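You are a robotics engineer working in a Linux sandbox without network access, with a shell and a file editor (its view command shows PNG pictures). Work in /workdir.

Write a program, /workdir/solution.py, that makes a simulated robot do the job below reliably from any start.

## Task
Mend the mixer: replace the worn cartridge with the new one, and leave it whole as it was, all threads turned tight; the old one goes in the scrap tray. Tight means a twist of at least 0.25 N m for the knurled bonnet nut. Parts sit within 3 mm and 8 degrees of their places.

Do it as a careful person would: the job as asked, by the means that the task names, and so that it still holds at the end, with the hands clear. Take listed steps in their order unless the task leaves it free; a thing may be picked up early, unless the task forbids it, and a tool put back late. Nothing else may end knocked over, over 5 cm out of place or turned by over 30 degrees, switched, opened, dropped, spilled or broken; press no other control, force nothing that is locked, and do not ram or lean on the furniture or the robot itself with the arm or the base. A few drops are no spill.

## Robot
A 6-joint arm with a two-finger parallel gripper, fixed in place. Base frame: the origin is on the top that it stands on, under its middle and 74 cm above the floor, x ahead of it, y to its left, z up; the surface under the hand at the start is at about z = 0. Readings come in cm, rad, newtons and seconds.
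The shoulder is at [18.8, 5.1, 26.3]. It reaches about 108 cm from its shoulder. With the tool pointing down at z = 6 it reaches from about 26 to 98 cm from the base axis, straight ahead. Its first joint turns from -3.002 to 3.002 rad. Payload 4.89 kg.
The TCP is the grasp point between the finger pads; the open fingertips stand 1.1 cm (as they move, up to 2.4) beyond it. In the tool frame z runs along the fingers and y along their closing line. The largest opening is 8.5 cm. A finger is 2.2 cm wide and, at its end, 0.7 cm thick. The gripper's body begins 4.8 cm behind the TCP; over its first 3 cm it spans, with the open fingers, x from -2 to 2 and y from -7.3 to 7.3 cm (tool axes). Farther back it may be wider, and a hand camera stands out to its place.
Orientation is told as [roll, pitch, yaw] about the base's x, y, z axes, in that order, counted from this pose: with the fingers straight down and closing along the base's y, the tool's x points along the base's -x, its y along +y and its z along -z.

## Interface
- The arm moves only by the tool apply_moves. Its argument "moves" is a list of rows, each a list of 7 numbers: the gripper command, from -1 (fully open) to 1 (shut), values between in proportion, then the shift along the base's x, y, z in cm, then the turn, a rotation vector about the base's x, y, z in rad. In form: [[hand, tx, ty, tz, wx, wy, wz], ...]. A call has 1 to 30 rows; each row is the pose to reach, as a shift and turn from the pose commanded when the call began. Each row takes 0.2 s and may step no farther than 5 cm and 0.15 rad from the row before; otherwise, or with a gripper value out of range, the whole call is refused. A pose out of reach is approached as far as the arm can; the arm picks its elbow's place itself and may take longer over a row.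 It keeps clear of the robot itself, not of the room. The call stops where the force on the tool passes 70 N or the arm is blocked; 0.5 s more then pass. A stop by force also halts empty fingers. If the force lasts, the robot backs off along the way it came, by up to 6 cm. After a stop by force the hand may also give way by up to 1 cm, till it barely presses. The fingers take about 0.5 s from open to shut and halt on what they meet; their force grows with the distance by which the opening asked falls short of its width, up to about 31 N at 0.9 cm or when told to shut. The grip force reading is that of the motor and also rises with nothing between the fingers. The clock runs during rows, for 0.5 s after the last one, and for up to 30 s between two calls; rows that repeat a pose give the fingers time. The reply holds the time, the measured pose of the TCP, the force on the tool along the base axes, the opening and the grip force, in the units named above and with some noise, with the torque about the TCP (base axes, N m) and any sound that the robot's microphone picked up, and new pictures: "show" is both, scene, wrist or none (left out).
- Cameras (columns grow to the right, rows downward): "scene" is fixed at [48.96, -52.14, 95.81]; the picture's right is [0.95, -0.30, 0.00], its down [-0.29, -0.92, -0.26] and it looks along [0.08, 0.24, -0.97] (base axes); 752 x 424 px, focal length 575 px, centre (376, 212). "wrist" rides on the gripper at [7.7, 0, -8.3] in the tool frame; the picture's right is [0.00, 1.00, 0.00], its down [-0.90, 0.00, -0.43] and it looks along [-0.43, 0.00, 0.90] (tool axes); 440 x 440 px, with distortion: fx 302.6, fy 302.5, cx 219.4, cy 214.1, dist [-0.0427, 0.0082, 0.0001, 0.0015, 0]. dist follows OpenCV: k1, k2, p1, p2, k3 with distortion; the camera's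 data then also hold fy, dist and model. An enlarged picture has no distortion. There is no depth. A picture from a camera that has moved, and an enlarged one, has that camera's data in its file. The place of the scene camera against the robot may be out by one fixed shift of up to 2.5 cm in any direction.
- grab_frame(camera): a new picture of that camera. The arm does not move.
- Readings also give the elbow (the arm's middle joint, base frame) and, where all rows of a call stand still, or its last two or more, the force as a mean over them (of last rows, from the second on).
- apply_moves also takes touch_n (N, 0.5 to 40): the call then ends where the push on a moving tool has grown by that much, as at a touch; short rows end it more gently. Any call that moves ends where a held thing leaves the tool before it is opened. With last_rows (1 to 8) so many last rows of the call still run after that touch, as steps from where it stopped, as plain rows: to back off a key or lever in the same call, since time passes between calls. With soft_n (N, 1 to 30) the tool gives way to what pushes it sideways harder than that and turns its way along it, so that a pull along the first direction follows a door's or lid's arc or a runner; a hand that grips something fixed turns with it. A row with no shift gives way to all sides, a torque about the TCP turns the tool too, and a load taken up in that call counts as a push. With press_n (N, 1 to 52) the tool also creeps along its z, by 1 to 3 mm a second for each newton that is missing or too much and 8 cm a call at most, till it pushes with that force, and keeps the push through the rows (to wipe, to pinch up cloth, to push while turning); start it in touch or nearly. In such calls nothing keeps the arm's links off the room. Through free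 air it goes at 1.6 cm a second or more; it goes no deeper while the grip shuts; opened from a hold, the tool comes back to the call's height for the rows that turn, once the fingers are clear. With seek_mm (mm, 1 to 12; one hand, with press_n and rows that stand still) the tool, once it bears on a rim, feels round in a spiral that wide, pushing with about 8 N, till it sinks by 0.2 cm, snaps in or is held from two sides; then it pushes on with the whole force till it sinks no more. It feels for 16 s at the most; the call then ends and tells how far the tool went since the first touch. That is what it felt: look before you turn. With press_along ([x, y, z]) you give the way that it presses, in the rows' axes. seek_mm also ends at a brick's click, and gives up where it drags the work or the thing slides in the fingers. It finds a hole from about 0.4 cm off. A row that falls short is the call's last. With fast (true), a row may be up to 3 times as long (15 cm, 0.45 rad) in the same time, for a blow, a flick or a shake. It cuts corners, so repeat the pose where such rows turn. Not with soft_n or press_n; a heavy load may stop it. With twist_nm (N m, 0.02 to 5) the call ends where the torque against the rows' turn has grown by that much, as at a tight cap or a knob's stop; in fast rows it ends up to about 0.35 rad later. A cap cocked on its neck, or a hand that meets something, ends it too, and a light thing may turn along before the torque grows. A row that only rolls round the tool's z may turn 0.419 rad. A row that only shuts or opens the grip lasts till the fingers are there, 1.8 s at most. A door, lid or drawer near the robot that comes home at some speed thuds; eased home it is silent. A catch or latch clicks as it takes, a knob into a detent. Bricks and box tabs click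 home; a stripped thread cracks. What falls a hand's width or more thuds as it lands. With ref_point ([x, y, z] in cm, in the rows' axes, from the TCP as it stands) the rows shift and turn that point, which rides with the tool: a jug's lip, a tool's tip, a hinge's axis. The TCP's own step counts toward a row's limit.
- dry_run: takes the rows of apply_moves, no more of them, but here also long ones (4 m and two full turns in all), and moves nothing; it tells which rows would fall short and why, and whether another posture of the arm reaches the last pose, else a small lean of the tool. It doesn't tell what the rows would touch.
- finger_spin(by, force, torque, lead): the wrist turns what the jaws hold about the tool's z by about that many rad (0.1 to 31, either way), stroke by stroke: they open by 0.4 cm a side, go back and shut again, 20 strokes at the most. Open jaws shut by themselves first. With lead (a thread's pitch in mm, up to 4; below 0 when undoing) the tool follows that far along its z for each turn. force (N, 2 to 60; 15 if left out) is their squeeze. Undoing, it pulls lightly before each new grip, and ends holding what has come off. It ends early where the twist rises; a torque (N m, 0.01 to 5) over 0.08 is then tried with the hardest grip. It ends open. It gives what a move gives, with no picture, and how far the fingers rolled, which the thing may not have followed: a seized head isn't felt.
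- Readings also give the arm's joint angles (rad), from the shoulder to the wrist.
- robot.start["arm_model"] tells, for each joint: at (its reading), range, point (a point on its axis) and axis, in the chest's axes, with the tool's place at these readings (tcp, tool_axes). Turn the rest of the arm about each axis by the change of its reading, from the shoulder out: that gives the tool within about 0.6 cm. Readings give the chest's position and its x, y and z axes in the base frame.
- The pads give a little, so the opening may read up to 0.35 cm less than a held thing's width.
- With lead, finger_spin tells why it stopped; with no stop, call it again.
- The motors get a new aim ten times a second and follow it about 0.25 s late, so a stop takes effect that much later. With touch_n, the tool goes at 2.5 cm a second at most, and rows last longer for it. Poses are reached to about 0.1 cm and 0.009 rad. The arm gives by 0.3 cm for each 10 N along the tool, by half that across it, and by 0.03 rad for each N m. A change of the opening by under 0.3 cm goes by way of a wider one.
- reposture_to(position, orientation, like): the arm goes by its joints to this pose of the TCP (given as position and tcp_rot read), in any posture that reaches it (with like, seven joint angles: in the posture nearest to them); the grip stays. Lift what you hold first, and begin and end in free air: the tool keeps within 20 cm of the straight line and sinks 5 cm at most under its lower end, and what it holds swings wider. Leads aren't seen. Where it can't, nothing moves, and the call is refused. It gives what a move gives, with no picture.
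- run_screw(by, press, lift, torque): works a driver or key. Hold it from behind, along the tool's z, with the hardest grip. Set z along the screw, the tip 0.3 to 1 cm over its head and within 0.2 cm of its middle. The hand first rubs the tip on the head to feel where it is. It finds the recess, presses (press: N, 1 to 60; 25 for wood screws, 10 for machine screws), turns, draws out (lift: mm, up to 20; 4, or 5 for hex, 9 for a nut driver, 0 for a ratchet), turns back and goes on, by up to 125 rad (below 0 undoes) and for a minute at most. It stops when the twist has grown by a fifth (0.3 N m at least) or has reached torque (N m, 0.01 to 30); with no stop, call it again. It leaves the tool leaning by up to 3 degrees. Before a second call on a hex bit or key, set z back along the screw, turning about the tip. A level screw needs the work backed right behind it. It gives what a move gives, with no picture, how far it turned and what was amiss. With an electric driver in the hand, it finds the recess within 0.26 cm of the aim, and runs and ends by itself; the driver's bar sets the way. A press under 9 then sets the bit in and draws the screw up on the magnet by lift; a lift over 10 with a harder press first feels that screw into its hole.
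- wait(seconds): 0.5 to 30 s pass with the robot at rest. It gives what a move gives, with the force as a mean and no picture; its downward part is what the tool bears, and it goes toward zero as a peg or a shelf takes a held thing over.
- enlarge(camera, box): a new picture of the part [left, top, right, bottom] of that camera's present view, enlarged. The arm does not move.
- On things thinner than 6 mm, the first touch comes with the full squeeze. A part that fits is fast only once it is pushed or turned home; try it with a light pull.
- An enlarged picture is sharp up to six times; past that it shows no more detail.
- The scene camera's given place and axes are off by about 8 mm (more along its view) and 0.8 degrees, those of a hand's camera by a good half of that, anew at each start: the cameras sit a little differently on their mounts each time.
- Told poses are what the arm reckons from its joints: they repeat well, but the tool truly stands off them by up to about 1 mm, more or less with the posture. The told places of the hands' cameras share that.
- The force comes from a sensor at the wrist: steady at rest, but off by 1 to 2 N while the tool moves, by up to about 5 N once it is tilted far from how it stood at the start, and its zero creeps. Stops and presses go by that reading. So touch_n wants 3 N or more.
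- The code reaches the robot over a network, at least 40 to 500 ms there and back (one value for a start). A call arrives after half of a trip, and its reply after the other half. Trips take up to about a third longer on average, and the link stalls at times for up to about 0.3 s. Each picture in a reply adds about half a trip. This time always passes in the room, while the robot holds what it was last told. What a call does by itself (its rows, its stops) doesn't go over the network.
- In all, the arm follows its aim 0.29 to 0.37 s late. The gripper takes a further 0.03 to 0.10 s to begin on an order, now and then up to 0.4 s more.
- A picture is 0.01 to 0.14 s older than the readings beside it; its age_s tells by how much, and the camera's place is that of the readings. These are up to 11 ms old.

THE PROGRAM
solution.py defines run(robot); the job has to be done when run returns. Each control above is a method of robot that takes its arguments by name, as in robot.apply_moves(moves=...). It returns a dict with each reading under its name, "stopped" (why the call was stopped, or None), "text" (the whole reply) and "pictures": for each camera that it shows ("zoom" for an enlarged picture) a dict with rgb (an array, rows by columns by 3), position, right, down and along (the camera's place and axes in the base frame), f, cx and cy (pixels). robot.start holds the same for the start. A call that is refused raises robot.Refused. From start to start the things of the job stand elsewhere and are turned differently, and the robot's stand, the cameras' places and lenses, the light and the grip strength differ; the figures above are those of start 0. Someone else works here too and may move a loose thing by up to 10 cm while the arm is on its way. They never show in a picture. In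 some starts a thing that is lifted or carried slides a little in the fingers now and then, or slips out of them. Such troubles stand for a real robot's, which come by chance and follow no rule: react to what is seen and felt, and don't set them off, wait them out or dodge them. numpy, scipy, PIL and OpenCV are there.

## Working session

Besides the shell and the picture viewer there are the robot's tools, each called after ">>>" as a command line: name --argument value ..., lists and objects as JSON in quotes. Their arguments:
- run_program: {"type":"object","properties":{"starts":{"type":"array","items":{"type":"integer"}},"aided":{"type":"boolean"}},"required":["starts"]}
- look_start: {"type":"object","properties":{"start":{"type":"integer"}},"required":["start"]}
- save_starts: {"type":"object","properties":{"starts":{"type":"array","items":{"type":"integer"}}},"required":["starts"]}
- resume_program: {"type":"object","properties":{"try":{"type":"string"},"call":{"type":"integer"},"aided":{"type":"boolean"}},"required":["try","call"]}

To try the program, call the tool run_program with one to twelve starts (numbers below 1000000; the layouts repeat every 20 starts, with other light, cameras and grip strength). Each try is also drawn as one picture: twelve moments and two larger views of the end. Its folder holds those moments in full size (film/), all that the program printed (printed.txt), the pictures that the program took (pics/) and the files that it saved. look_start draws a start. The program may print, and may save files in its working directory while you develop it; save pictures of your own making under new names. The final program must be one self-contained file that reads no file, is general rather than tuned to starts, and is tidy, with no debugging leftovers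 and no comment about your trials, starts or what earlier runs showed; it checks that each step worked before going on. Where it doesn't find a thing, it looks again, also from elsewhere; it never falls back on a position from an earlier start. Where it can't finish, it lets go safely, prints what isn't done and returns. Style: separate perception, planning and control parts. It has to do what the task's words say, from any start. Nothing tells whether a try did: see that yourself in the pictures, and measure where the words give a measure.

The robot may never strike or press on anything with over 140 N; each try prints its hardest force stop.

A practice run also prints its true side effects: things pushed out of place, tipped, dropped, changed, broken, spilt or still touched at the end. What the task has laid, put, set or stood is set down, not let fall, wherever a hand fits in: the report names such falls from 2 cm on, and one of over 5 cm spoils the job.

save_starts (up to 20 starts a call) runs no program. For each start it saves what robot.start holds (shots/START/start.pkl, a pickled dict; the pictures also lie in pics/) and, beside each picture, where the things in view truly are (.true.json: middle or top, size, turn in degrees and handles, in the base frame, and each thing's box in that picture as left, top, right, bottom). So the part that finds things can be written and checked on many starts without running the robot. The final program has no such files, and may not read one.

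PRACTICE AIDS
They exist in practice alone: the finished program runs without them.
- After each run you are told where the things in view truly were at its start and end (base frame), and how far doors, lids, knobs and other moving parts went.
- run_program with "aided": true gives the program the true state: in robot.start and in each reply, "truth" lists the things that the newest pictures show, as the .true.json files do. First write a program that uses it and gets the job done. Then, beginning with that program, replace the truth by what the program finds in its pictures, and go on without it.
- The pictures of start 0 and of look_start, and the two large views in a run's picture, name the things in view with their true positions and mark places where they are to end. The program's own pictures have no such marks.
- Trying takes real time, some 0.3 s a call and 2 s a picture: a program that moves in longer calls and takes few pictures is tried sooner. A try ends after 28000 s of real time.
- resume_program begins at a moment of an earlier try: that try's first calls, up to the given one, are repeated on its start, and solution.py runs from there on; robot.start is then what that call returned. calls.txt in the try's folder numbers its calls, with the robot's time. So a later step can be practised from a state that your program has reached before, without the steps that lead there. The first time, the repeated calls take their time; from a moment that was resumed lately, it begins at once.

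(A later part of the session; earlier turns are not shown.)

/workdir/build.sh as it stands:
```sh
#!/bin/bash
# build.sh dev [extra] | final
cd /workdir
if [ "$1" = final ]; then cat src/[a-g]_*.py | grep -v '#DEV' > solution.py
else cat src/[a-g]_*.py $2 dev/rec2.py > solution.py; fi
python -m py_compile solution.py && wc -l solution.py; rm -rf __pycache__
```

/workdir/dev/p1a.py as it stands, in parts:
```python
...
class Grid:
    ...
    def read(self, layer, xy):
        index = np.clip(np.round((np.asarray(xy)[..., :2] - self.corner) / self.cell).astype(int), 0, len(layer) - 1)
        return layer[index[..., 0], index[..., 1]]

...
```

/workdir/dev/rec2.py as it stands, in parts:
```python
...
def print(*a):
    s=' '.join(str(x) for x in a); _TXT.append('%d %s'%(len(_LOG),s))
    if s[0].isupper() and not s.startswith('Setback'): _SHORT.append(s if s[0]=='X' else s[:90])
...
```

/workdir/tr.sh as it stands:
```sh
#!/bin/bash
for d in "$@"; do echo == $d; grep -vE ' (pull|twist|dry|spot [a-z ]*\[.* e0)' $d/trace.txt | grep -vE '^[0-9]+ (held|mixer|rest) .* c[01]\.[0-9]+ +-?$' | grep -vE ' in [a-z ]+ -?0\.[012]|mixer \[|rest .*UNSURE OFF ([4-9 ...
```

>>> run_program --starts '[323]'

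```text
start 323: the program ran to its end; ended at 903 s after 514 calls; force stops 0; side effects: none; picture: runs/054_start323/film.png
truly, at the start (base frame, cm): new cartridge middle [10.0, -31.3, 3.3], turned -26.0 degrees; chrome dome middle [26.8, -36.0, 10.0], turned -35.0 degrees; mixer lever middle [24.9, -38.7, 12.8], turned -35.0 degrees; scrap tray top [38.4, -39.4, 0.4], turned 81.0 degrees; scrap tray middle [38.4, -39.4, 1.3], turned 81.0 degrees; mixer leaflet middle [57.0, -50.6, 13.3], turned -89.0 degrees
truly, at the end (base frame, cm): chrome dome middle [26.8, -36.0, 10.0], turned -35.0 degrees; mixer lever middle [24.9, -38.7, 12.7], turned -36.0 degrees; worn cartridge middle [38.5, -39.5, 3.7], turned 55.0 degrees; scrap tray top [38.4, -39.4, 0.4], turned 81.0 degrees; scrap tray middle [38.4, -39.4, 1.3], turned 81.0 degrees; mixer leaflet middle [57.0, -50.6, 13.3], turned -89.0 degrees
The mixer is mended. cpu 187
```

```bash
cd /workdir && ./tr.sh runs/054_start323; grep -c dry runs/054_start323/trace.txt; grep dry runs/054_start323/trace.txt | cut -c1-100 | sed -n '1p;$p'
```

```text
== runs/054_start323
38 lever: it slipped .
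44 mixer lever [ 26.52 -36.25 11.31] yaw -2.9 sl 57.6 e0.37 c0.91 UNSURE -
50 rest lever [ 23.62 -35.99 1.98] yaw -35.0 sl 90.0 e0.33 c0.84 UNSURE -
65 righting 90 [ 8.9 -35.4 3.4] [127. -10. 60.] 3.8
68 lever: the fingers met something on their way down.
76 righting 90 [ 8.9 -35.5 3.3] [126. -10. 60.] 3.8
79 lever: the fingers met something on their way down.
125 drag from [ 0. 0. -0.01] -0.4
127 drag to [ 0. 0. -0.26] 
136 righting 179 [ 11.3 -40.3 3.6] [114. -20. 70.] 3.8
162 righting 91 [ 4.7 -54.3 3.4] [353. 0. 70.] 3.8
191 rest lever [ 6.46 -56.93 0.1 ] yaw -146.3 sl 0.8 e0.44 c0.69 UNSURE -
353 in new cartridge 2.49 []
395 in nut 0.32 []
513 The mixer is mended.
35
87 dry [  9.3 -36.   33. ] -1.94 0.0 would fall short: row 6, 7, 8, 9, 10 (row 6: the arm would meet
135 dry [ 10.2 -37.8  33. ] 1.2 -0.35 would fall short: row 6, 7, 8, 9, 10 (row 6: the arm would mee
```

View /workdir/runs/054_start323/film.png

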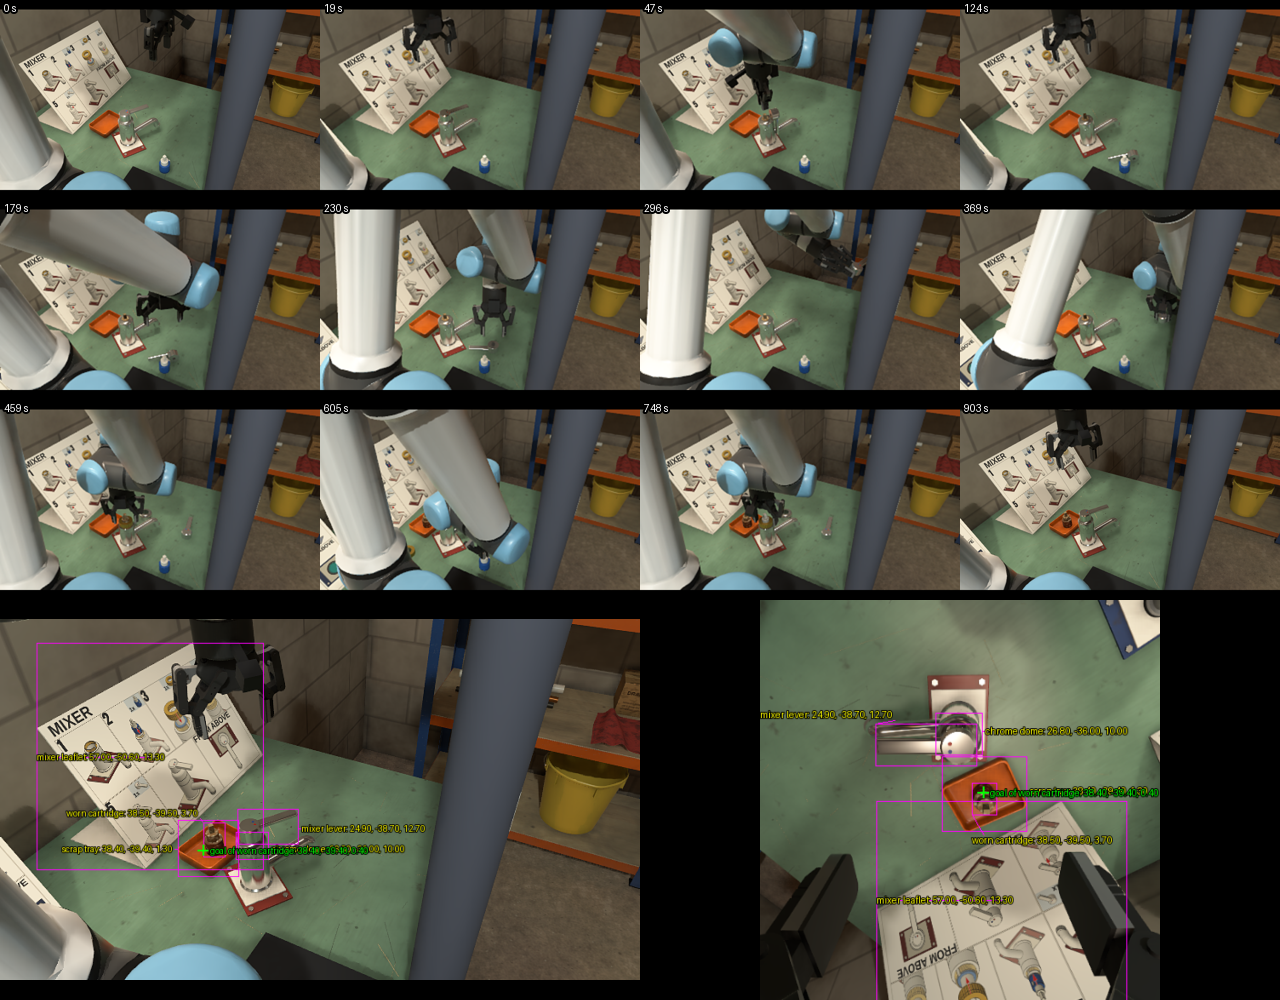

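```bash
cd /workdir && cp dev/res.py dev/res_old.py && python mkres.py 054_start323:0:4 2>&1 | tail -1 || true; cat ds.py | head -30
```

```text
054_start323 0.0 start
# dataset helpers on the aided recordings
import glob,pickle,os,time
from lg import *
G={}
def src(*names):
    exec(compile(''.join(open(f).read() for f in sorted(glob.glob('src/[%s]_*.py'%names[0]))),'src','exec'),G)
    return G
def runs():
    out=[]
    for d in sorted(glob.glob('runs/01[01]*')):
        L=load(d); c='v/cal_%s.pkl'%os.path.basename(d)
        if not os.path.exists(c):
            V=G['View']; s=V(pic([e for e in L if e['tag']=='survey'][0]))
            sc,m,y=G['find_plate'](s,G['Grid'](s.camera.origin,40,.4),np.radians(np.arange(0,180,6)))
            cast=np.median([V(pic(e)).cast for e in L if e['tag']=='survey'],0)
            r=G['calibrate']([V(pic(e)) for e in L if e['tag']=='cal'],m,y)
            pickle.dump((r[0].origin,r[0].yaw,r[1],cast),open(c,'wb'))
        out.append((d[-2:],L,*pickle.load(open(c,'rb'))))
    return out
def hand(e): return G['Place'](*tool(e))
def view(e,mount,cast=None): return G['View'](pic(e),cast).remount(mount).hide_fingers(hand(e),e['st']['width'])
def draw(v,part=None,place=None,label='',S=1,edges=False):
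    im=np.clip((v.rgb[:,:,::-1]/255)**.7*255,0,255).astype(np.uint8).copy(); im[v.clear==0]=im[v.clear==0]//2+np.uint8([40,0,40])
    im=cv2.resize(im,None,fx=S,fy=S,interpolation=cv2.INTER_CUBIC)
    if edges:
        for p in v.edges.pixels:
            q=np.clip(((p+.5)*S).astype(int),0,len(im)-1); im[q[1],q[0]]=(255,255,0)
    if part is not None:
        _,px,n=G['outline'](part,place,v); ok=v.edges.nearest(px,n,max(1.3,.05*v.scale(place.origin)))[1]
        for p,o in zip(px,ok): cv2.circle(im,tuple(int(x) for x in ((p+.5)*S-.5)*16),16,(0,255,0) if o else (0,0,255),-1,cv2.LINE_AA,4)
```

```bash
cd /workdir && python - <<'EOF'
import math,re,numpy as np
s=open('dev/res.py').read()
line=[l for l in s.split('\n') if l.startswith('_RES=')][0]
R=eval(line[5:]); r=R[0]
r['pos']=[12.27,-23.86,18.55]
print(r['M'],r['psi'],r['mount'])
r['pl']={'LEVER':([36.5,-20.7,0.0],math.radians(-64)),'DOME':([27.8,-50.5,0.0],0.0),'NUT':([11.4,-45.5,0.0],0.0),'WORN':([38.3,-39.6,0.4],0.0),'NEW':([12.2,-24.0,0.0],0.0)}
open('dev/res.py','w').write(s.replace(line,'_RES=%r'%R))
EOF
./build.sh dev dev/res.py
```

```text
[26.880688939947316, -36.01579923931237, 0.0] -2.1814307611426034 [0.16140825200242698, -0.25980291230131375, 0.555949502637588, -0.002803258646264622, -0.0030916392192688108, 0.009381772105304626]
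2116 solution.py
```

>>> resume_program --try "runs/051_start323" --call 201

```text
start 323: the program ran to its end; ended at 746 s after 264 calls; force stops 0; side effects: none; picture: runs/055_start323/film.png
truly, at the start (base frame, cm): new cartridge middle [10.0, -31.3, 3.3], turned -26.0 degrees; chrome dome middle [26.8, -36.0, 10.0], turned -35.0 degrees; mixer lever middle [24.9, -38.7, 12.8], turned -35.0 degrees; scrap tray top [38.4, -39.4, 0.4], turned 81.0 degrees; scrap tray middle [38.4, -39.4, 1.3], turned 81.0 degrees; mixer leaflet middle [57.0, -50.6, 13.3], turned -89.0 degrees
truly, at the end (base frame, cm): chrome dome middle [26.8, -36.0, 10.0], turned 143.0 degrees; mixer lever middle [24.9, -38.6, 12.8], turned -36.0 degrees; worn cartridge middle [38.3, -39.6, 3.7], turned 55.0 degrees; scrap tray top [38.4, -39.4, 0.4], turned 81.0 degrees; scrap tray middle [38.4, -39.4, 1.3], turned 81.0 degrees; mixer leaflet middle [57.0, -50.6, 13.3], turned -89.0 degrees
The mixer is mended. cpu 42
```

```bash
cd /workdir && ./tr.sh runs/055_start323; grep -c dry runs/055_start323/trace.txt; ./build.sh final; time python cov.py 120 NEW WORN
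```

```text
== runs/055_start323
64 righting 0 [ 12.4 -24.2 6.3] [107. -10. -10.] 2.4
220 in dome 1.64 []
261 The mixer is mended.
30
2039 solution.py
NEW 0 {'carry': 97, 'right': 22, 'nudge': 1, 'none': 0} []
NEW 1 {'carry': 0, 'right': 110, 'nudge': 7, 'none': 3} [(5.7, 1.3, 172), (6.5, 0.2, 130), (5.9, 0.4, -148)]
WORN 0 {'carry': 111, 'right': 7, 'nudge': 2, 'none': 0} []
WORN 1 {'carry': 83, 'right': 27, 'nudge': 7, 'none': 3} [(5.7, 1.3, 172), (6.5, 0.2, 130), (5.9, 0.4, -148)]
real	1m11.477s
user	2m11.546s
sys	0m0.909s
```

View /workdir/runs/055_start323/film.png

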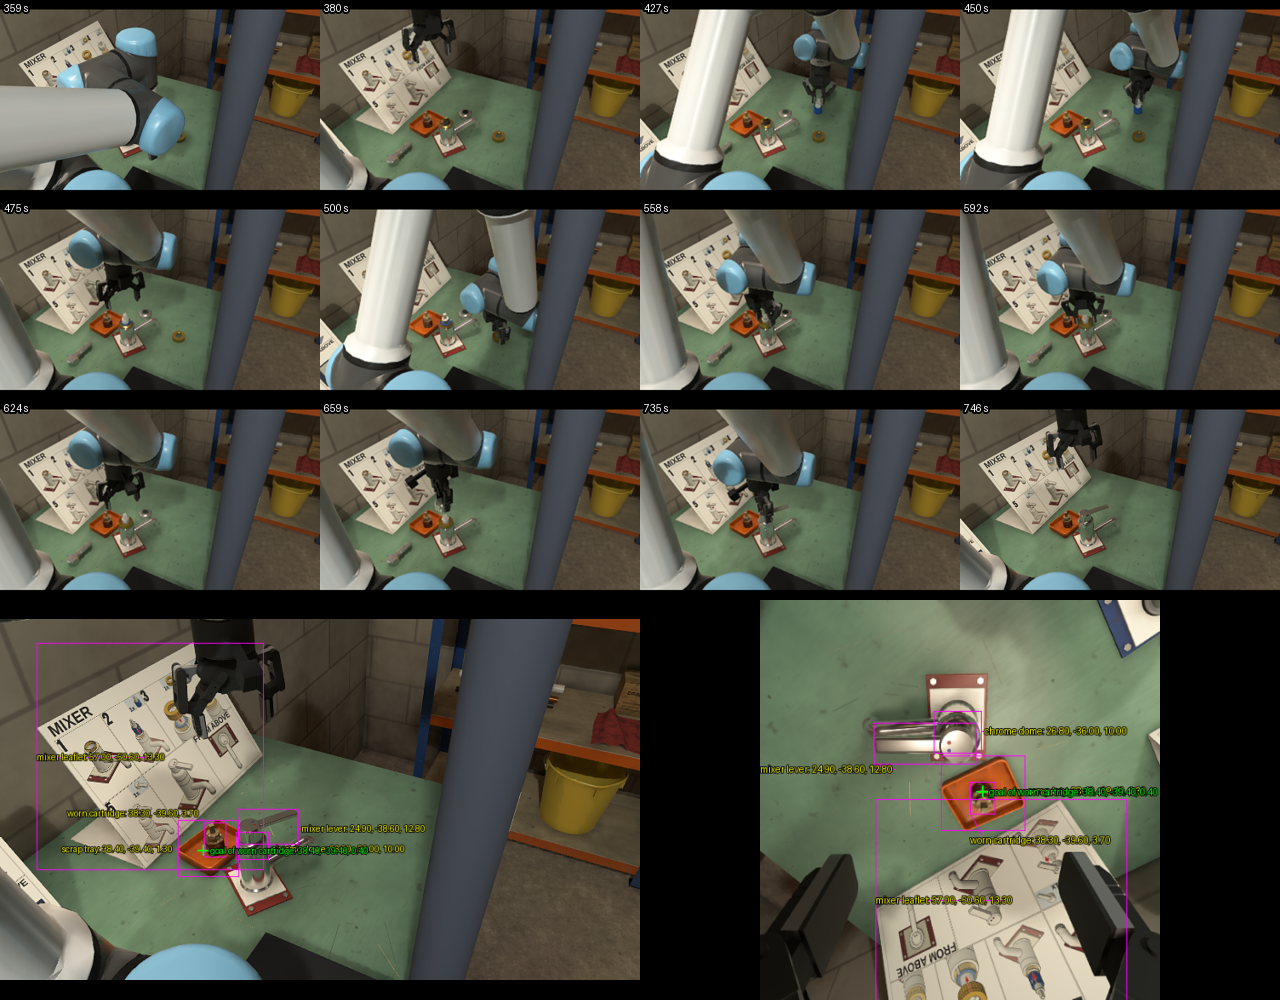

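```bash
cd /workdir && ./build.sh dev
```

```text
2096 solution.py
```

>>> run_program --starts '[404,405,406,407,408,409,410,411,412,413,414,415]'

```text
start 404: the program ran to its end; ended at 607 s after 334 calls; force stops 0; side effects: none; picture: runs/056_start404/film.png
truly, at the start (base frame, cm): new cartridge middle [54.8, -22.8, 3.3], turned -162.0 degrees; chrome dome middle [44.4, -27.7, 10.0], turned 10.0 degrees; mixer lever middle [45.0, -30.9, 12.8], turned 10.0 degrees; scrap tray top [59.8, -36.9, 0.4], turned 153.0 degrees; scrap tray middle [59.8, -36.9, 1.3], turned 153.0 degrees
truly, at the end (base frame, cm): chrome dome middle [44.4, -27.7, 10.0], turned 10.0 degrees; mixer lever middle [44.9, -30.9, 12.8], turned 10.0 degrees; worn cartridge middle [59.9, -37.0, 3.7], turned 10.0 degrees; scrap tray top [59.8, -36.9, 0.4], turned 153.0 degrees; scrap tray middle [59.8, -36.9, 1.3], turned 153.0 degrees; mixer leaflet middle [67.6, -9.6, 13.3], turned -49.0 degrees
The mixer is mended. cpu 40

start 405: the program ran to its end; ended at 585 s after 335 calls; force stops 0; side effects: none; picture: runs/056_start405/film.png
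truly, at the start (base frame, cm): new cartridge middle [59.0, -19.5, 3.3], turned 88.0 degrees; chrome dome middle [47.9, -10.0, 10.0], turned 10.0 degrees; mixer lever middle [48.5, -13.2, 12.8], turned 10.0 degrees; scrap tray top [69.5, -24.5, 0.4], turned -45.0 degrees
truly, at the end (base frame, cm): chrome dome middle [47.9, -10.0, 10.0], turned 10.0 degrees; mixer lever middle [48.5, -13.3, 12.8], turned 9.0 degrees; worn cartridge middle [69.5, -24.5, 3.7], turned 100.0 degrees; scrap tray top [69.5, -24.5, 0.4], turned -45.0 degrees; mixer leaflet middle [79.3, -3.9, 13.3], turned -60.0 degrees; scrap tray middle [69.5, -24.5, 1.3], turned -45.0 degrees
The mixer is mended. cpu 43

start 406: the program ran to its end; ended at 604 s after 331 calls; force stops 0; side effects: none; picture: runs/056_start406/film.png
truly, at the start (base frame, cm): new cartridge middle [57.8, -32.7, 3.3], turned -174.0 degrees; chrome dome middle [47.9, -24.2, 10.0], turned 10.0 degrees; mixer lever middle [48.5, -27.4, 12.8], turned 10.0 degrees; scrap tray top [69.5, -38.7, 0.4], turned -45.0 degrees
truly, at the end (base frame, cm): chrome dome middle [47.9, -24.2, 10.0], turned 10.0 degrees; mixer lever middle [48.5, -27.4, 12.8], turned 10.0 degrees; worn cartridge middle [69.5, -38.7, 3.7], turned 10.0 degrees; scrap tray top [69.5, -38.7, 0.4], turned -45.0 degrees; mixer leaflet middle [67.8, -8.0, 13.3], turned -47.0 degrees; scrap tray middle [69.5, -38.7, 1.3], turned -45.0 degrees
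The mixer is mended. cpu 38

start 407: the program ran to its end; ended at 616 s after 325 calls; force stops 0; side effects: none; picture: runs/056_start407/film.png
truly, at the start (base frame, cm): new cartridge middle [63.5, -15.8, 3.3], turned -74.0 degrees; chrome dome middle [55.0, -24.2, 10.0], turned 10.0 degrees; mixer lever middle [55.6, -27.4, 12.8], turned 10.0 degrees; scrap tray top [69.1, -30.8, 0.4], turned 4.0 degrees; fill valve leaflet middle [44.3, 25.9, 13.3], turned -45.0 degrees; black float middle [33.1, 14.0, 2.2], turned -45.0 degrees; yellow lock ring middle [28.1, 7.6, 0.7], turned -45.0 degrees
truly, at the end (base frame, cm): chrome dome middle [55.0, -24.2, 10.0], turned 10.0 degrees; mixer lever middle [55.7, -27.4, 12.8], turned 12.0 degrees; worn cartridge middle [69.0, -30.8, 3.7], turned 10.0 degrees; scrap tray top [69.1, -30.8, 0.4], turned 4.0 degrees; scrap tray middle [69.1, -30.8, 1.3], turned 4.0 degrees; mixer leaflet middle [80.3, -7.6, 13.3], turned -41.0 degrees
The mixer is mended. cpu 32

start 408: the program ran to its end; ended at 675 s after 354 calls; force stops 0; side effects: none; picture: runs/056_start408/film.png
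truly, at the start (base frame, cm): new cartridge middle [39.3, 4.2, 3.3], turned -74.0 degrees; chrome dome middle [40.9, -10.0, 10.0], turned 10.0 degrees; mixer lever middle [41.4, -13.2, 12.8], turned 10.0 degrees; scrap tray top [62.4, -24.5, 0.4], turned -45.0 degrees; mixer leaflet middle [67.3, 3.5, 13.3], turned -50.0 degrees; scrap tray middle [62.4, -24.5, 1.3], turned -45.0 degrees
truly, at the end (base frame, cm): chrome dome middle [40.9, -10.0, 10.0], turned 10.0 degrees; mixer lever middle [41.4, -13.2, 12.8], turned 9.0 degrees; worn cartridge middle [62.4, -24.5, 3.7], turned 10.0 degrees; scrap tray top [62.4, -24.5, 0.4], turned -45.0 degrees; mixer leaflet middle [67.3, 3.5, 13.3], turned -50.0 degrees; scrap tray middle [62.4, -24.5, 1.3], turned -45.0 degrees
The mixer is mended. cpu 83

start 409: the program ran to its end; ended at 899 s after 427 calls; force stops 0; side effects: none; picture: runs/056_start409/film.png
truly, at the start (base frame, cm): new cartridge middle [49.7, -26.5, 3.3], turned 30.0 degrees; chrome dome middle [40.9, -10.0, 10.0], turned 10.0 degrees; mixer lever middle [41.4, -13.3, 12.8], turned 10.0 degrees; scrap tray top [54.1, -9.4, 0.4], turned -164.0 degrees
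truly, at the end (base frame, cm): new cartridge middle [40.9, -10.2, 10.0], turned 11.0 degrees; knurled bonnet nut middle [40.9, -10.0, 9.6], turned 4.0 degrees; chrome dome middle [40.9, -10.0, 10.0], turned 10.0 degrees; mixer lever middle [39.9, -19.0, 5.0], turned -12.0 degrees; worn cartridge middle [54.1, -9.4, 3.7], turned 91.0 degrees; scrap tray top [54.1, -9.4, 0.4], turned -164.0 degrees; scrap tray middle [54.1, -9.4, 1.3], turned -164.0 degrees; mixer leaflet middle [66.7, 5.0, 13.3], turned -46.0 degrees
Stopped, since the lever is nowhere to be seen. Not done: fit the lever. cpu 220

start 410: the program ran to its end; ended at 864 s after 427 calls; force stops 0; side effects: none; picture: runs/056_start410/film.png
truly, at the start (base frame, cm): new cartridge middle [61.8, -34.1, 3.3], turned -119.0 degrees; chrome dome middle [55.0, -17.1, 10.0], turned 10.0 degrees; mixer lever middle [55.6, -20.3, 12.8], turned 10.0 degrees; scrap tray top [72.4, -27.2, 0.4], turned -113.0 degrees; mixer leaflet middle [81.6, -5.5, 13.3], turned -34.0 degrees; scrap tray middle [72.4, -27.2, 1.3], turned -113.0 degrees
truly, at the end (base frame, cm): chrome dome middle [55.0, -17.1, 10.0], turned 10.0 degrees; mixer lever middle [55.6, -20.3, 12.8], turned 11.0 degrees; worn cartridge middle [72.5, -27.1, 3.7], turned 10.0 degrees; scrap tray top [72.4, -27.2, 0.4], turned -113.0 degrees; mixer leaflet middle [81.6, -5.5, 13.3], turned -34.0 degrees; scrap tray middle [72.4, -27.2, 1.3], turned -113.0 degrees
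The mixer is mended. cpu 62

start 411: the program ran to its end; ended at 726 s after 427 calls; force stops 0; side effects: none; picture: runs/056_start411/film.png
truly, at the start (base frame, cm): new cartridge middle [62.4, -36.1, 3.3], turned -23.0 degrees; chrome dome middle [51.5, -27.7, 10.0], turned 10.0 degrees; mixer lever middle [52.0, -30.9, 12.8], turned 10.0 degrees; scrap tray top [73.0, -42.2, 0.4], turned -45.0 degrees; fill valve leaflet middle [40.8, 22.4, 13.3], turned -45.0 degrees; black float middle [29.6, 10.5, 2.2], turned -45.0 degrees; mixer leaflet middle [72.3, -17.9, 13.3], turned -45.0 degrees; yellow lock ring middle [24.6, 4.1, 0.7], turned -45.0 degrees
truly, at the end (base frame, cm): chrome dome middle [51.5, -27.7, 10.0], turned 11.0 degrees; mixer lever middle [52.0, -30.9, 12.8], turned 9.0 degrees; worn cartridge middle [73.0, -42.2, 3.7], turned 130.0 degrees; scrap tray top [73.0, -42.2, 0.4], turned -45.0 degrees; mixer leaflet middle [72.3, -17.9, 13.3], turned -45.0 degrees; scrap tray middle [73.0, -42.2, 1.3], turned -45.0 degrees
The mixer is mended. cpu 103

start 412: the program ran to its end; ended at 640 s after 349 calls; force stops 0; side effects: none; picture: runs/056_start412/film.png
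truly, at the start (base frame, cm): new cartridge middle [59.5, -32.3, 3.3], turned -131.0 degrees; chrome dome middle [47.9, -24.2, 10.0], turned 10.0 degrees; mixer lever middle [48.5, -27.4, 12.8], turned 10.0 degrees; scrap tray top [69.5, -38.7, 0.4], turned -45.0 degrees; mixer leaflet middle [77.4, -16.5, 13.3], turned -45.0 degrees
truly, at the end (base frame, cm): chrome dome middle [47.9, -24.2, 10.0], turned 10.0 degrees; mixer lever middle [48.5, -27.4, 12.8], turned 9.0 degrees; worn cartridge middle [69.5, -38.7, 3.7], turned 10.0 degrees; scrap tray top [69.5, -38.7, 0.4], turned -45.0 degrees; mixer leaflet middle [77.4, -16.5, 13.3], turned -45.0 degrees; scrap tray middle [69.5, -38.7, 1.3], turned -45.0 degrees
The mixer is mended. cpu 43

start 413: the program ran to its end; ended at 711 s after 447 calls; force stops 0; side effects: none; picture: runs/056_start413/film.png
truly, at the start (base frame, cm): new cartridge middle [55.7, -8.9, 3.3], turned -35.0 degrees; chrome dome middle [40.9, -10.0, 10.0], turned 10.0 degrees; mixer lever middle [41.4, -13.2, 12.8], turned 10.0 degrees; scrap tray top [62.4, -24.5, 0.4], turned -45.0 degrees
truly, at the end (base frame, cm): chrome dome middle [40.9, -10.0, 10.0], turned 10.0 degrees; mixer lever middle [41.4, -13.2, 12.8], turned 10.0 degrees; worn cartridge middle [62.6, -24.6, 3.7], turned 10.0 degrees; scrap tray top [62.4, -24.5, 0.4], turned -45.0 degrees; mixer leaflet middle [65.7, 5.9, 13.3], turned -45.0 degrees; scrap tray middle [62.4, -24.5, 1.3], turned -45.0 degrees
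The mixer is mended. cpu 51

start 414: the program ran to its end; ended at 631 s after 353 calls; force stops 0; side effects: none; picture: runs/056_start414/film.png
truly, at the start (base frame, cm): new cartridge middle [64.0, -31.5, 3.3], turned 55.0 degrees; chrome dome middle [47.9, -31.3, 10.0], turned 10.0 degrees; mixer lever middle [48.5, -34.5, 12.8], turned 10.0 degrees; scrap tray top [53.3, -43.1, 0.4], turned -5.0 degrees
truly, at the end (base frame, cm): chrome dome middle [47.9, -31.3, 10.0], turned 10.0 degrees; mixer lever middle [48.5, -34.5, 12.8], turned 9.0 degrees; worn cartridge middle [54.5, -43.8, 3.7], turned 40.0 degrees; scrap tray top [53.3, -43.1, 0.4], turned -5.0 degrees; scrap tray middle [53.3, -43.1, 1.3], turned -5.0 degrees; mixer leaflet middle [77.8, -19.4, 13.3], turned -49.0 degrees
The mixer is mended. cpu 37

start 415: the program ran to its end; ended at 549 s after 336 calls; force stops 0; side effects: none; picture: runs/056_start415/film.png
truly, at the start (base frame, cm): new cartridge middle [51.4, -30.2, 3.3], turned -30.0 degrees; chrome dome middle [40.9, -24.2, 10.0], turned 10.0 degrees; mixer lever middle [41.4, -27.4, 12.8], turned 10.0 degrees; scrap tray top [62.4, -38.7, 0.4], turned -45.0 degrees; mixer leaflet middle [68.2, -17.7, 13.3], turned -51.0 degrees
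truly, at the end (base frame, cm): chrome dome middle [40.9, -24.2, 10.0], turned 10.0 degrees; mixer lever middle [41.4, -27.4, 12.8], turned 9.0 degrees; worn cartridge middle [62.8, -39.0, 3.7], turned 130.0 degrees; scrap tray top [62.4, -38.7, 0.4], turned -45.0 degrees; mixer leaflet middle [68.2, -17.7, 13.3], turned -51.0 degrees; scrap tray middle [62.4, -38.7, 1.3], turned -45.0 degrees
The mixer is mended. cpu 43
```

```bash
cd /workdir && ./build.sh final; ./tr.sh runs/056_*
```

```text
2039 solution.py
== runs/056_start404
180 in new cartridge 1.52 []
288 in dome 1.6 []
322 in lever 1.54 []
333 The mixer is mended.
== runs/056_start405
214 in nut 0.32 []
334 The mixer is mended.
== runs/056_start406
177 in new cartridge 2.92 []
319 in lever 1.47 []
330 The mixer is mended.
== runs/056_start407
169 in new cartridge 2.55 []
324 The mixer is mended.
== runs/056_start408
171 new cartridge: it slipped .
177 mixer new c [ 40.88 -10.04 6.6 ] yaw -80.4 sl 0.1 e0.36 c0.48 UNSURE -
200 in new cartridge 2.8 []
353 The mixer is mended.
== runs/056_start409
181 in new cartridge 0.34 []
182 held new c [ 0. -0.04 8.12] yaw -80.0 sl 0.4 e0.65 c0.57 UNSURE -
185 in new cartridge 0.34 []
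323 lever: it slipped .
329 mixer lever [ 40.92 -10.06 11.54] yaw 16.9 sl 34.9 e0.29 c0.97 UNSURE -
337 rest lever [ 39.02 -12.36 1.94] yaw 9.9 sl 90.2 e0.36 c0.97 UNSURE -
352 rest lever [ 38.89 -20.07 1.82] yaw -11.8 sl 90.0 e0.48 c0.50 UNSURE -
358 rest lever [ 38.67 -12.35 1.96] yaw 9.0 sl 90.2 e0.41 c0.86 UNSURE -
364 rest lever [ 43.63 -10.96 2. ] yaw -170.3 sl 90.1 e0.20 c0.98 UNSURE -
402 ventures [26.2 7.1 18.5]
406 rest lever [18.73 12.47 1.91] yaw -41.5 sl 90.1 e0.25 c0.85 UNSURE -
413 rest lever [52.74 7.89 2.56] yaw 134.0 sl 179.4 e0.36 c0.99 UNSURE -
420 rest lever [44.51 24.7 1.99] yaw -124.1 sl 91.1 e0.29 c0.99 UNSURE -
426 mixer lever [ 41.64 -10.46 10.97] yaw -160.8 sl 59.0 e0.29 c0.97 UNSURE -
426 Stopped, since the lever is nowhere to be seen. Not done: fit the lever.
== runs/056_start410
41 lever: it slipped .
47 rest lever [ 34.57 -21.99 2.37] yaw -34.3 sl 179.3 e0.26 c0.01 UNSURE -
64 righting 175 [41.8 -0.8 3.7] [140. -20. 70.] 3.8
94 righting 90 [50. -2. 3.4] [221. 0. 70.] 3.8
271 in new cartridge 2.59 []
308 in nut 0.33 []
426 The mixer is mended.
== runs/056_start411
110 spot refused [ 51.5 -47.6 2.4]
113 held nut [ 0.04 -0.6 3.55] yaw 88.1 sl 1.6 e0.26 c0.61 UNSURE -
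115 nut: it slipped .
239 in nut 0.3 []
337 lever: it slipped .
343 mixer lever [ 51.76 -27.72 10.68] yaw 91.3 sl 78.2 e0.31 c0.95 UNSURE -
349 rest lever [ 49.55 -29.62 1.75] yaw 8.0 sl 87.0 e0.40 c0.86 UNSURE -
364 righting 90 [ 35.9 -24.7 3.5] [253. 0. 70.] 3.8
390 rest lever [ 3.542e+01 -3.325e+01 -3.000e-02] yaw 171.6 sl 0.3 e0.52 c0.50 UNSURE -
426 The mixer is mended.
== runs/056_start412
176 in new cartridge 2.73 []
320 lever: it slipped .
348 The mixer is mended.
== runs/056_start413
106 nut: it slipped .
112 rest nut [ 46.35 -13.42 2.34] yaw 10.2 sl 93.7 e0.27 c0.02 UNSURE -
127 righting 179 [ 57.8 -13.3 2.7] [ 86. -30. 60.] 4.6
156 righting 89 [54.6 -9. 3.7] [266. 0. 70.] 4.6
173 nut: the arm did not arrive (it fell short).
178 nut: the arm did not arrive (it fell short).
224 rest new c [ 51.33 -13.26 1.76] yaw 43.8 sl 89.8 e0.08 c0.02 UNSURE -
240 ventures [62.8 -9.7 29.6]
269 righting 90 [ 54.4 -14.1 3.6] [271. -10. 60.] 4.6
446 The mixer is mended.
== runs/056_start414
319 lever: it slipped .
352 The mixer is mended.
== runs/056_start415
187 in new cartridge 2.82 []
221 in nut 1.01 []
297 in dome 1.67 []
335 The mixer is mended.
```

View /workdir/runs/056_start409/film.png

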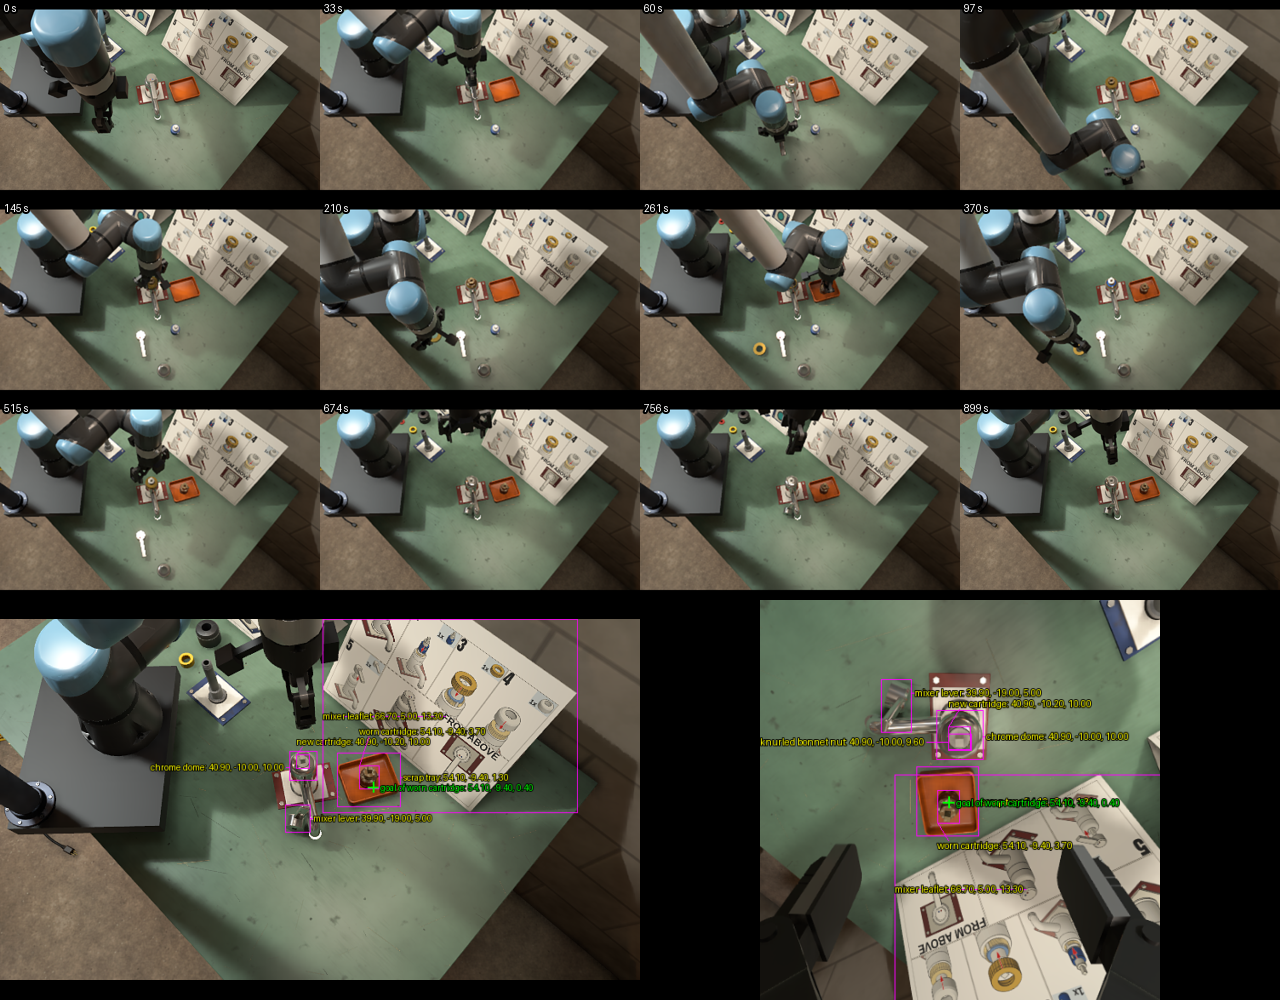

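```bash
cd /workdir && cat lg.py; sed -n 30,60p ds.py; grep -n "def \|^class " src/c_percept.py src/d_mixer.py; sed -n '/^def find_resting/,$p' src/c_percept.py
```

```text
import pickle,glob,cv2,numpy as np,math
from scipy.spatial.transform import Rotation as Rot
from mont import mont
R0=np.diag([-1.,1,-1])
def load(d):
    L=pickle.load(open(glob.glob(d+'/**/log.pkl',recursive=True)[0],'rb'))
    last=None
    for e in L:
        if 'position' in e['reply']: last=e['reply']
        e['st']=last
    return L
def pic(e,k=None):
    ps=e['reply']['pictures']; p=dict(ps[k] if k else list(ps.values())[-1]); p['rgb']=cv2.imdecode(p['rgb'],1); return p
def bgr(e,label=None,k=None):
    im=pic(e,k)['rgb'][:,:,::-1].copy(); cv2.putText(im,label or e['tag'],(4,14),0,.5,(0,255,255),1); return im
def truth(e,name):
    for x in e['reply'].get('truth') or []:
        if name in x['name'] and 'leaflet' not in x['name'] : return x
def tool(e): return np.array(e['st']['position']),Rot.from_euler('xyz',e['st']['tcp_rot']).as_matrix()@R0
def inhand(L):
    for i,e in enumerate(L):
        if e['tag'].startswith('hand'):
            t=truth(e,e['tag'].split()[1]); p,R=tool(e)
            if t: print(i,e['tag'],np.round(R.T@(np.array(t['centre'])-p),2),'yaw',round((t['yaw']-90-math.degrees(e['st']['tcp_rot'][2])+45)%90-45),'tilt',t['tilt'],'w',e['st']['width'])
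def show(L,a,b):
    for i in range(a,min(b,len(L))):
        e=L[i]; r=e['reply']
        if 'position' in r: print(i,'/'.join(e['stack'][-4:-1]),'t',r['time'],'p',*r['position'],'r',*r['tcp_rot'],'F',*r.get('mean force',r['force']),'M',*r['moment'],'w',r['width'],(r['stopped'] or '')[10:50],r.get('heard') or '')
        else: print(i,e['name'],e['tag'],'/'.join(e['stack'][-3:]))
def classes(v):
    o=np.zeros(v.rgb.shape,np.float32)
    for n,c in (('bench',(0,110,0)),('red',(0,0,255)),('orange',(0,128,255)),('blue',(255,0,0)),('brass',(0,255,255))): o+=v.colour(n)[...,None]*c
    return np.clip(o,0,255).astype(np.uint8)
def calib(L,G):
    s=G['View'](pic([e for e in L if e['tag']=='survey'][0]))
    sc,m,y=G['find_plate'](s,G['Grid'](s.centre,40,.4),np.radians(np.arange(0,180,6)))
    vs=[G['View'](pic(e)) for e in L if e['tag']=='cal']
    cast=np.median([G['View'](pic(e)).cast for e in L if e['tag']=='survey'],0)
    return (*G['calibrate'](vs,m,y),cast,vs)
def tt(L,a,b,*names):
    for i in range(a,min(b,len(L))):
        e=L[i]; r=e['reply']; T=[truth(e,n) or {} for n in names]
        if 'position' in r: print(i,'/'.join([s for s in e['stack'] if s not in('run','bring','g','_send','glide','try_move')][-2:]),*r['position'],'r',*np.degrees(r['tcp_rot']).round(1),'F',*r['force'],'w',r['width'],(r['stopped'] or '')[22:30],r.get('heard') or '',*[(*t.get('centre',[]),t.get('yaw'),t.get('tilt')) for t in T])
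        for p,o in zip(px,ok): cv2.circle(im,tuple(int(x) for x in ((p+.5)*S-.5)*16),16,(0,255,0) if o else (0,0,255),-1,cv2.LINE_AA,4)
    cv2.putText(im,label,(4,14),0,.5,(0,255,255),1); return im
_C={}
def run(n):
    if n not in _C: _C[n]=load(glob.glob('runs/*'+n)[-1])
    return _C[n]
def case(n,i,k=-1):
    """views and the logged sighting of trace line i"""
    L=run(n); S=L[0]['state']; d=L[i-1]['dbg'][k]
    es=[e for e in L[:i] if e['name']=='enlarge'][-d['n']:]
    part=next(G[p] for p in ('LEVER','DOME','NUT','WORN','NEW') if G[p].name==d['part'])
    return part,G['Place'](d['origin'],d['axes']),[view(e,S['mount'],S['cast']) for e in es]
class FakeRobot:
    Refused=ValueError
    def __init__(s,L,i):
        s.start=dict(L[0]['reply']); s.start.update({k:v for k,v in L[i]['st'].items() if k!='pictures'})
    def dry_run(s,**k): return {'text':'every row is in reach'}
def world(n,i):
    L=run(n); S=L[0]['state']; arm=G['Arm'](FakeRobot(L,i)); b=G['Bench'](G['Place'].upright(S['M'],S['psi'])); b.other=S['other'].copy()
    return arm,b
src/c_percept.py:11:def sample(field, pixels):
src/c_percept.py:18:class View:
src/c_percept.py:21:    def __init__(self, picture, cast=None):
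src/c_percept.py:40:    def remount(self, mount):
src/c_percept.py:45:    def hide(self, points):
src/c_percept.py:49:    def hide_fingers(self, hand, opening):
src/c_percept.py:60:    def hide_mixer(self, mixer):
src/c_percept.py:69:    def sees(self, points):
src/c_percept.py:79:    def project(self, points):
src/c_percept.py:90:    def on_level(self, pixel, z):
src/c_percept.py:98:    def scale(self, point):
src/c_percept.py:102:    def across(self, points, tangents):
src/c_percept.py:106:    def colour(self, name):
src/c_percept.py:125:    def edges(self):
src/c_percept.py:131:class Edges:
src/c_percept.py:136:    def __init__(self, view):
src/c_percept.py:155:    def _key(pixels, angles):
src/c_percept.py:158:    def gaps(self, pixels, normals):
src/c_percept.py:164:    def nearest(self, pixels, normals, reach):
src/c_percept.py:175:class Grid:
src/c_percept.py:178:    def __init__(self, middle, half, cell):
src/c_percept.py:184:    def pixels(self, view, z):
src/c_percept.py:187:    def index(self, points):
src/c_percept.py:191:    def distance(self, point):
src/c_percept.py:194:    def peak(self, layer):
src/c_percept.py:199:def mean_over(layer, stencil):
src/c_percept.py:204:class Sighting:
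src/c_percept.py:213:    def merit(self):
src/c_percept.py:217:    def sure(self):
src/c_percept.py:220:    def __lt__(self, other):
src/c_percept.py:224:def outline(part, place, view):
src/c_percept.py:231:def colour_match(part, place, view, shifts):
src/c_percept.py:242:def appraise(part, place, views):
src/c_percept.py:255:def slide(part, place, views, shifts, tolerance):
src/c_percept.py:268:def refine(part, place, views, freedom, frame=np.eye(3)):
src/c_percept.py:297:def shifts_within(radius, step, heights=(0.0,)):
src/c_percept.py:301:def best_fit(part, places, views, shifts, tolerance, freedom, frame=np.eye(3)):
src/c_percept.py:307:def polish(part, sighting, views, freedom, span=0.08):
src/c_percept.py:319:def spin_cartridge(part, place, views, freedom):
src/c_percept.py:321:    def spun(start, angle):
src/c_percept.py:328:def find_resting(part, views, near, radius):
src/c_percept.py:342:def find_propped(part, views, rough):
src/c_percept.py:354:def openness(part, place, views):
src/c_percept.py:367:def settled(part, place):
src/c_percept.py:375:def find_on_mixer(part, views, mixer):
src/c_percept.py:397:def find_held(part, place, view, hand):
src/c_percept.py:409:def find_tray(views, grid):
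src/c_percept.py:426:def likely_spots(part, views, earlier, grid, taken):
src/c_percept.py:459:def is_bare(view, points):
src/d_mixer.py:3:def find_plate(view, grid, yaws):
src/d_mixer.py:23:def steepest_fall(field, pixels, normals, reach):
src/d_mixer.py:34:def plate_outline(view, middle, yaw):
src/d_mixer.py:61:def outline_misses(view, place, points, pixels, normals):
src/d_mixer.py:65:def find_dots(view, near, radius):
src/d_mixer.py:80:    def mismatch(pair):
src/d_mixer.py:87:def calibrate(views, middle, yaw):
src/d_mixer.py:103:    def misses(p):
def find_resting(part, views, near, radius):
    """The best sighting of the part at rest on the bench, in any attitude, with its middle near a point."""
    attitudes = part.attitudes()
    if part is LEVER:
        dotted = all(find_dots(view, at(near, DOTS[0, 2]), radius + 3) is not None for view in views)
        attitudes = attitudes[:1] if dotted else attitudes
    found = [best_fit(part, [part.resting(axes, near) for axes in attitude], views, shifts_within(radius, 0.25),
                      0.3, RESTING) for attitude in attitudes]
    best = max(polish(part, sighting, views, RESTING) for sighting in sorted(found)[-2:])
    if part is NEW:
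        best = spin_cartridge(part, best.place, views, RESTING)
    return replace(best, surroundings=openness(part, best.place, views))


def find_propped(part, views, rough):
    """The best sighting of the part leaning or lying on something, from a rough one that has its colour."""
    best = rough
    for span in (0.4, 0.08):
        best = polish(part, best, views, PROPPED, span)
        if part is NEW:
            best = spin_cartridge(part, best.place, views, PROPPED)
    chance = 0.5 if part is LEVER else 0.58     # a round outline is more easily matched by stray edges
    better = best.edges > max(chance, rough.edges + 0.08 * rough.sure)
    return replace(best, surroundings=openness(part, best.place, views)) if better else rough


def openness(part, place, views):
    """The share of a band round the part that shows the bench, the plate or the tray: none does round a drawing."""
    shares = []
    for view in views:
        body = np.zeros_like(view.clear)
        for solid in part.solids:
            cv2.fillConvexPoly(body, cv2.convexHull(np.round(view.project(place(solid.creases))).astype(np.int32)), 1)
        gap = cv2.distanceTransform(1 - body, cv2.DIST_L2, 3) / view.scale(place.origin)
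        ground = np.minimum(view.colour("bench") + view.colour("red") + view.colour("orange"), 1)
        shares += list(ground[(gap > 0.3) & (gap < 1.2) & (view.clear > 0)])
    return np.mean(shares) if shares else 0.0


def settled(part, place):
    """The place of a resting part without the small errors that put it askew or off the bench."""
    if place.slant < 0.06:
        place = Place.upright(place.origin, place.yaw)
    lowest = place(part.hull)[:, 2].min()
    return place.shifted(-lowest * UP) if lowest < 0.25 else place


def find_on_mixer(part, views, mixer):
    """The best sighting of the part on the mixer: in its seat, or caught above it, straight or askew."""
    seat = mixer.shifted(part.seat * UP)
    straight = best_fit(part, [seat.shifted(z * UP) for z in np.arange(-0.2, 4.6, 0.1)], views,
                        shifts_within(0.1, 0.05), 0.1, (0.05, 0.05, 0.3, 0.02, 0.02, 0.1))
    if part is NEW and straight.place.origin[2] > part.seat + 0.4:
        straight = spin_cartridge(part, straight.place, views, PROPPED)
    if straight.sure and straight.edges > 0.62:
        return straight
    places, ring = [], part in (DOME, NUT)
    for slant in np.arange(0, 0.7 if ring else 1.6, 0.17):
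        for yaw in np.arange(0, TURN, 0.2 if part is LEVER else 0.17 / max(math.sin(slant), 0.02)):
            lean = slant * at(heading(yaw + QUARTER), 0)
            places.append(Place.upright(seat.origin, yaw).swung(lean, seat.origin) if part is LEVER
                          else seat.swung(lean, seat(part.middle)))
    shifts = shifts_within(1.0 if ring or part is LEVER else 2.0, 0.25, np.arange(0, 4.1, 0.25))
    askew = polish(part, best_fit(part, places, views, shifts, 0.25, PROPPED), views, PROPPED)
    if part is NEW:
        askew = spin_cartridge(part, askew.place, views, PROPPED)
    return replace(askew, surroundings=0.55) if askew.edges > straight.edges + 0.08 else straight


def find_held(part, place, view, hand):
    """The best sighting of a part between the fingers, where it may have slid down or swung from the place."""
    slid = [place.shifted(-drop * UP) for drop in np.arange(-0.3, part.height / 2, 0.15)]
    shifts = np.outer(np.linspace(-0.1, 0.1, 5), hand.axes[:, 1])
    straight = best_fit(part, slid, [view], shifts, 0.1, (0.01, 0.2, 0.5, 0.003, 0.003, 0.05), hand.axes)
    swung = [start.swung(angle * hand.axes[:, 1], hand(1.5 * UP))
             for start in slid[::2] for angle in np.radians(np.arange(-24, 25, 6))]
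    free = best_fit(part, [straight.place] + swung * int(straight.edges < 0.75), [view], shifts_within(0.4, 0.08),
                    0.12, (0.5, 0.3, 0.5, 0.01, 0.1, 0.05), hand.axes)
    return free if part is LEVER or free.edges > straight.edges + 0.1 else straight


def find_tray(views, grid):
    """The scrap tray, an orange oblong with no orange round it: its place, or None."""
    pixels = [grid.pixels(view, TRAY_TOP - 0.3) for view in views]
    seen = sum(sample(view.clear, where) for view, where in zip(views, pixels))
    orange = sum(sample(view.colour("orange"), where) for view, where in zip(views, pixels))
    evidence = ((2 * orange - seen) / np.maximum(seen, 1)).astype(np.float32)
    offsets = Grid((0, 0), 8, grid.cell).xy
    best, place = 0.2, None
    for yaw in spread(0, math.pi, 0.05):
        inside = (np.abs(offsets @ turned(yaw * UP)[:2, :2]) < TRAY_HALF).all(-1)
        score, middle = grid.peak(mean_over(evidence, inside))
        if score > best:
            best, place = score, Place.upright(at(middle, 0), yaw)
    find_tray.dbg = best  #DEV
    return place


def likely_spots(part, views, earlier, grid, taken):
    """Points of the bench where the part may lie, the likeliest first.

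    The new cartridge shows by its blue. Any other part shows by hiding the bench, and by what has changed
    since earlier views from the same poses, where there are such.
    """
    signs = green = seen = 0.0
    for view, before in itertools.zip_longest(views, earlier):
        pixels = grid.pixels(view, 1.8)
        shown, bench = sample(view.clear, pixels), sample(view.colour("bench"), pixels)
        sign = sample(view.colour("blue"), pixels) if part is NEW else shown - bench
        if before is not None and part is not NEW:
            change = cv2.blur(sample(view.log, pixels) - sample(before.log, grid.pixels(before, 1.8)), (2, 2))
            sign *= np.clip((np.ptp(change, axis=-1) + 0.3 * np.abs(change[..., 1])) / 0.1 - 0.7, 0, 1)
        signs, green, seen = signs + sign, green + bench, seen + shown
    ring = np.abs(Grid((0, 0), 10, grid.cell).distance(np.zeros(2)) - part.radius - 2) < 1
    evidence = ndimage.gaussian_filter(signs / np.maximum(seen, 1.5) * ~taken, 0.4 * part.radius / grid.cell)
    evidence *= 0.3 + 0.7 * mean_over(green / np.maximum(seen, 1), ring) ** 2
    doubtful = []
    for _ in range(6):
        strength, spot = grid.peak(evidence)
        evidence[grid.distance(spot) < 4.5] = 0
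        showing = [view for view in views if view.sees(at(spot, 1.8)[None])[0]]
        if strength > 0.03 and showing:
            sighting = find_resting(part, showing, spot, 3.0)
            print("spot", part.name, spot.round(1), round(float(strength), 2), "e%.2f c%.2f" % (sighting.edges, sighting.colour))  #DEV
            if sighting.sure:
                yield sighting.place(part.middle)
            else:
                doubtful.append((strength + sighting.edges + 0.5 * sighting.colour, spot))
    yield from (spot for _, spot in sorted(doubtful, key=lambda entry: -entry[0])[:3])


def is_bare(view, points):
    """Whether nothing lies on the bench under the points, as far as the view shows it."""
    pixels = view.project(points * [1, 1, 0] + UP)
    return (sample(view.clear, pixels) - sample(view.colour("bench"), pixels)).mean() < 0.15
```

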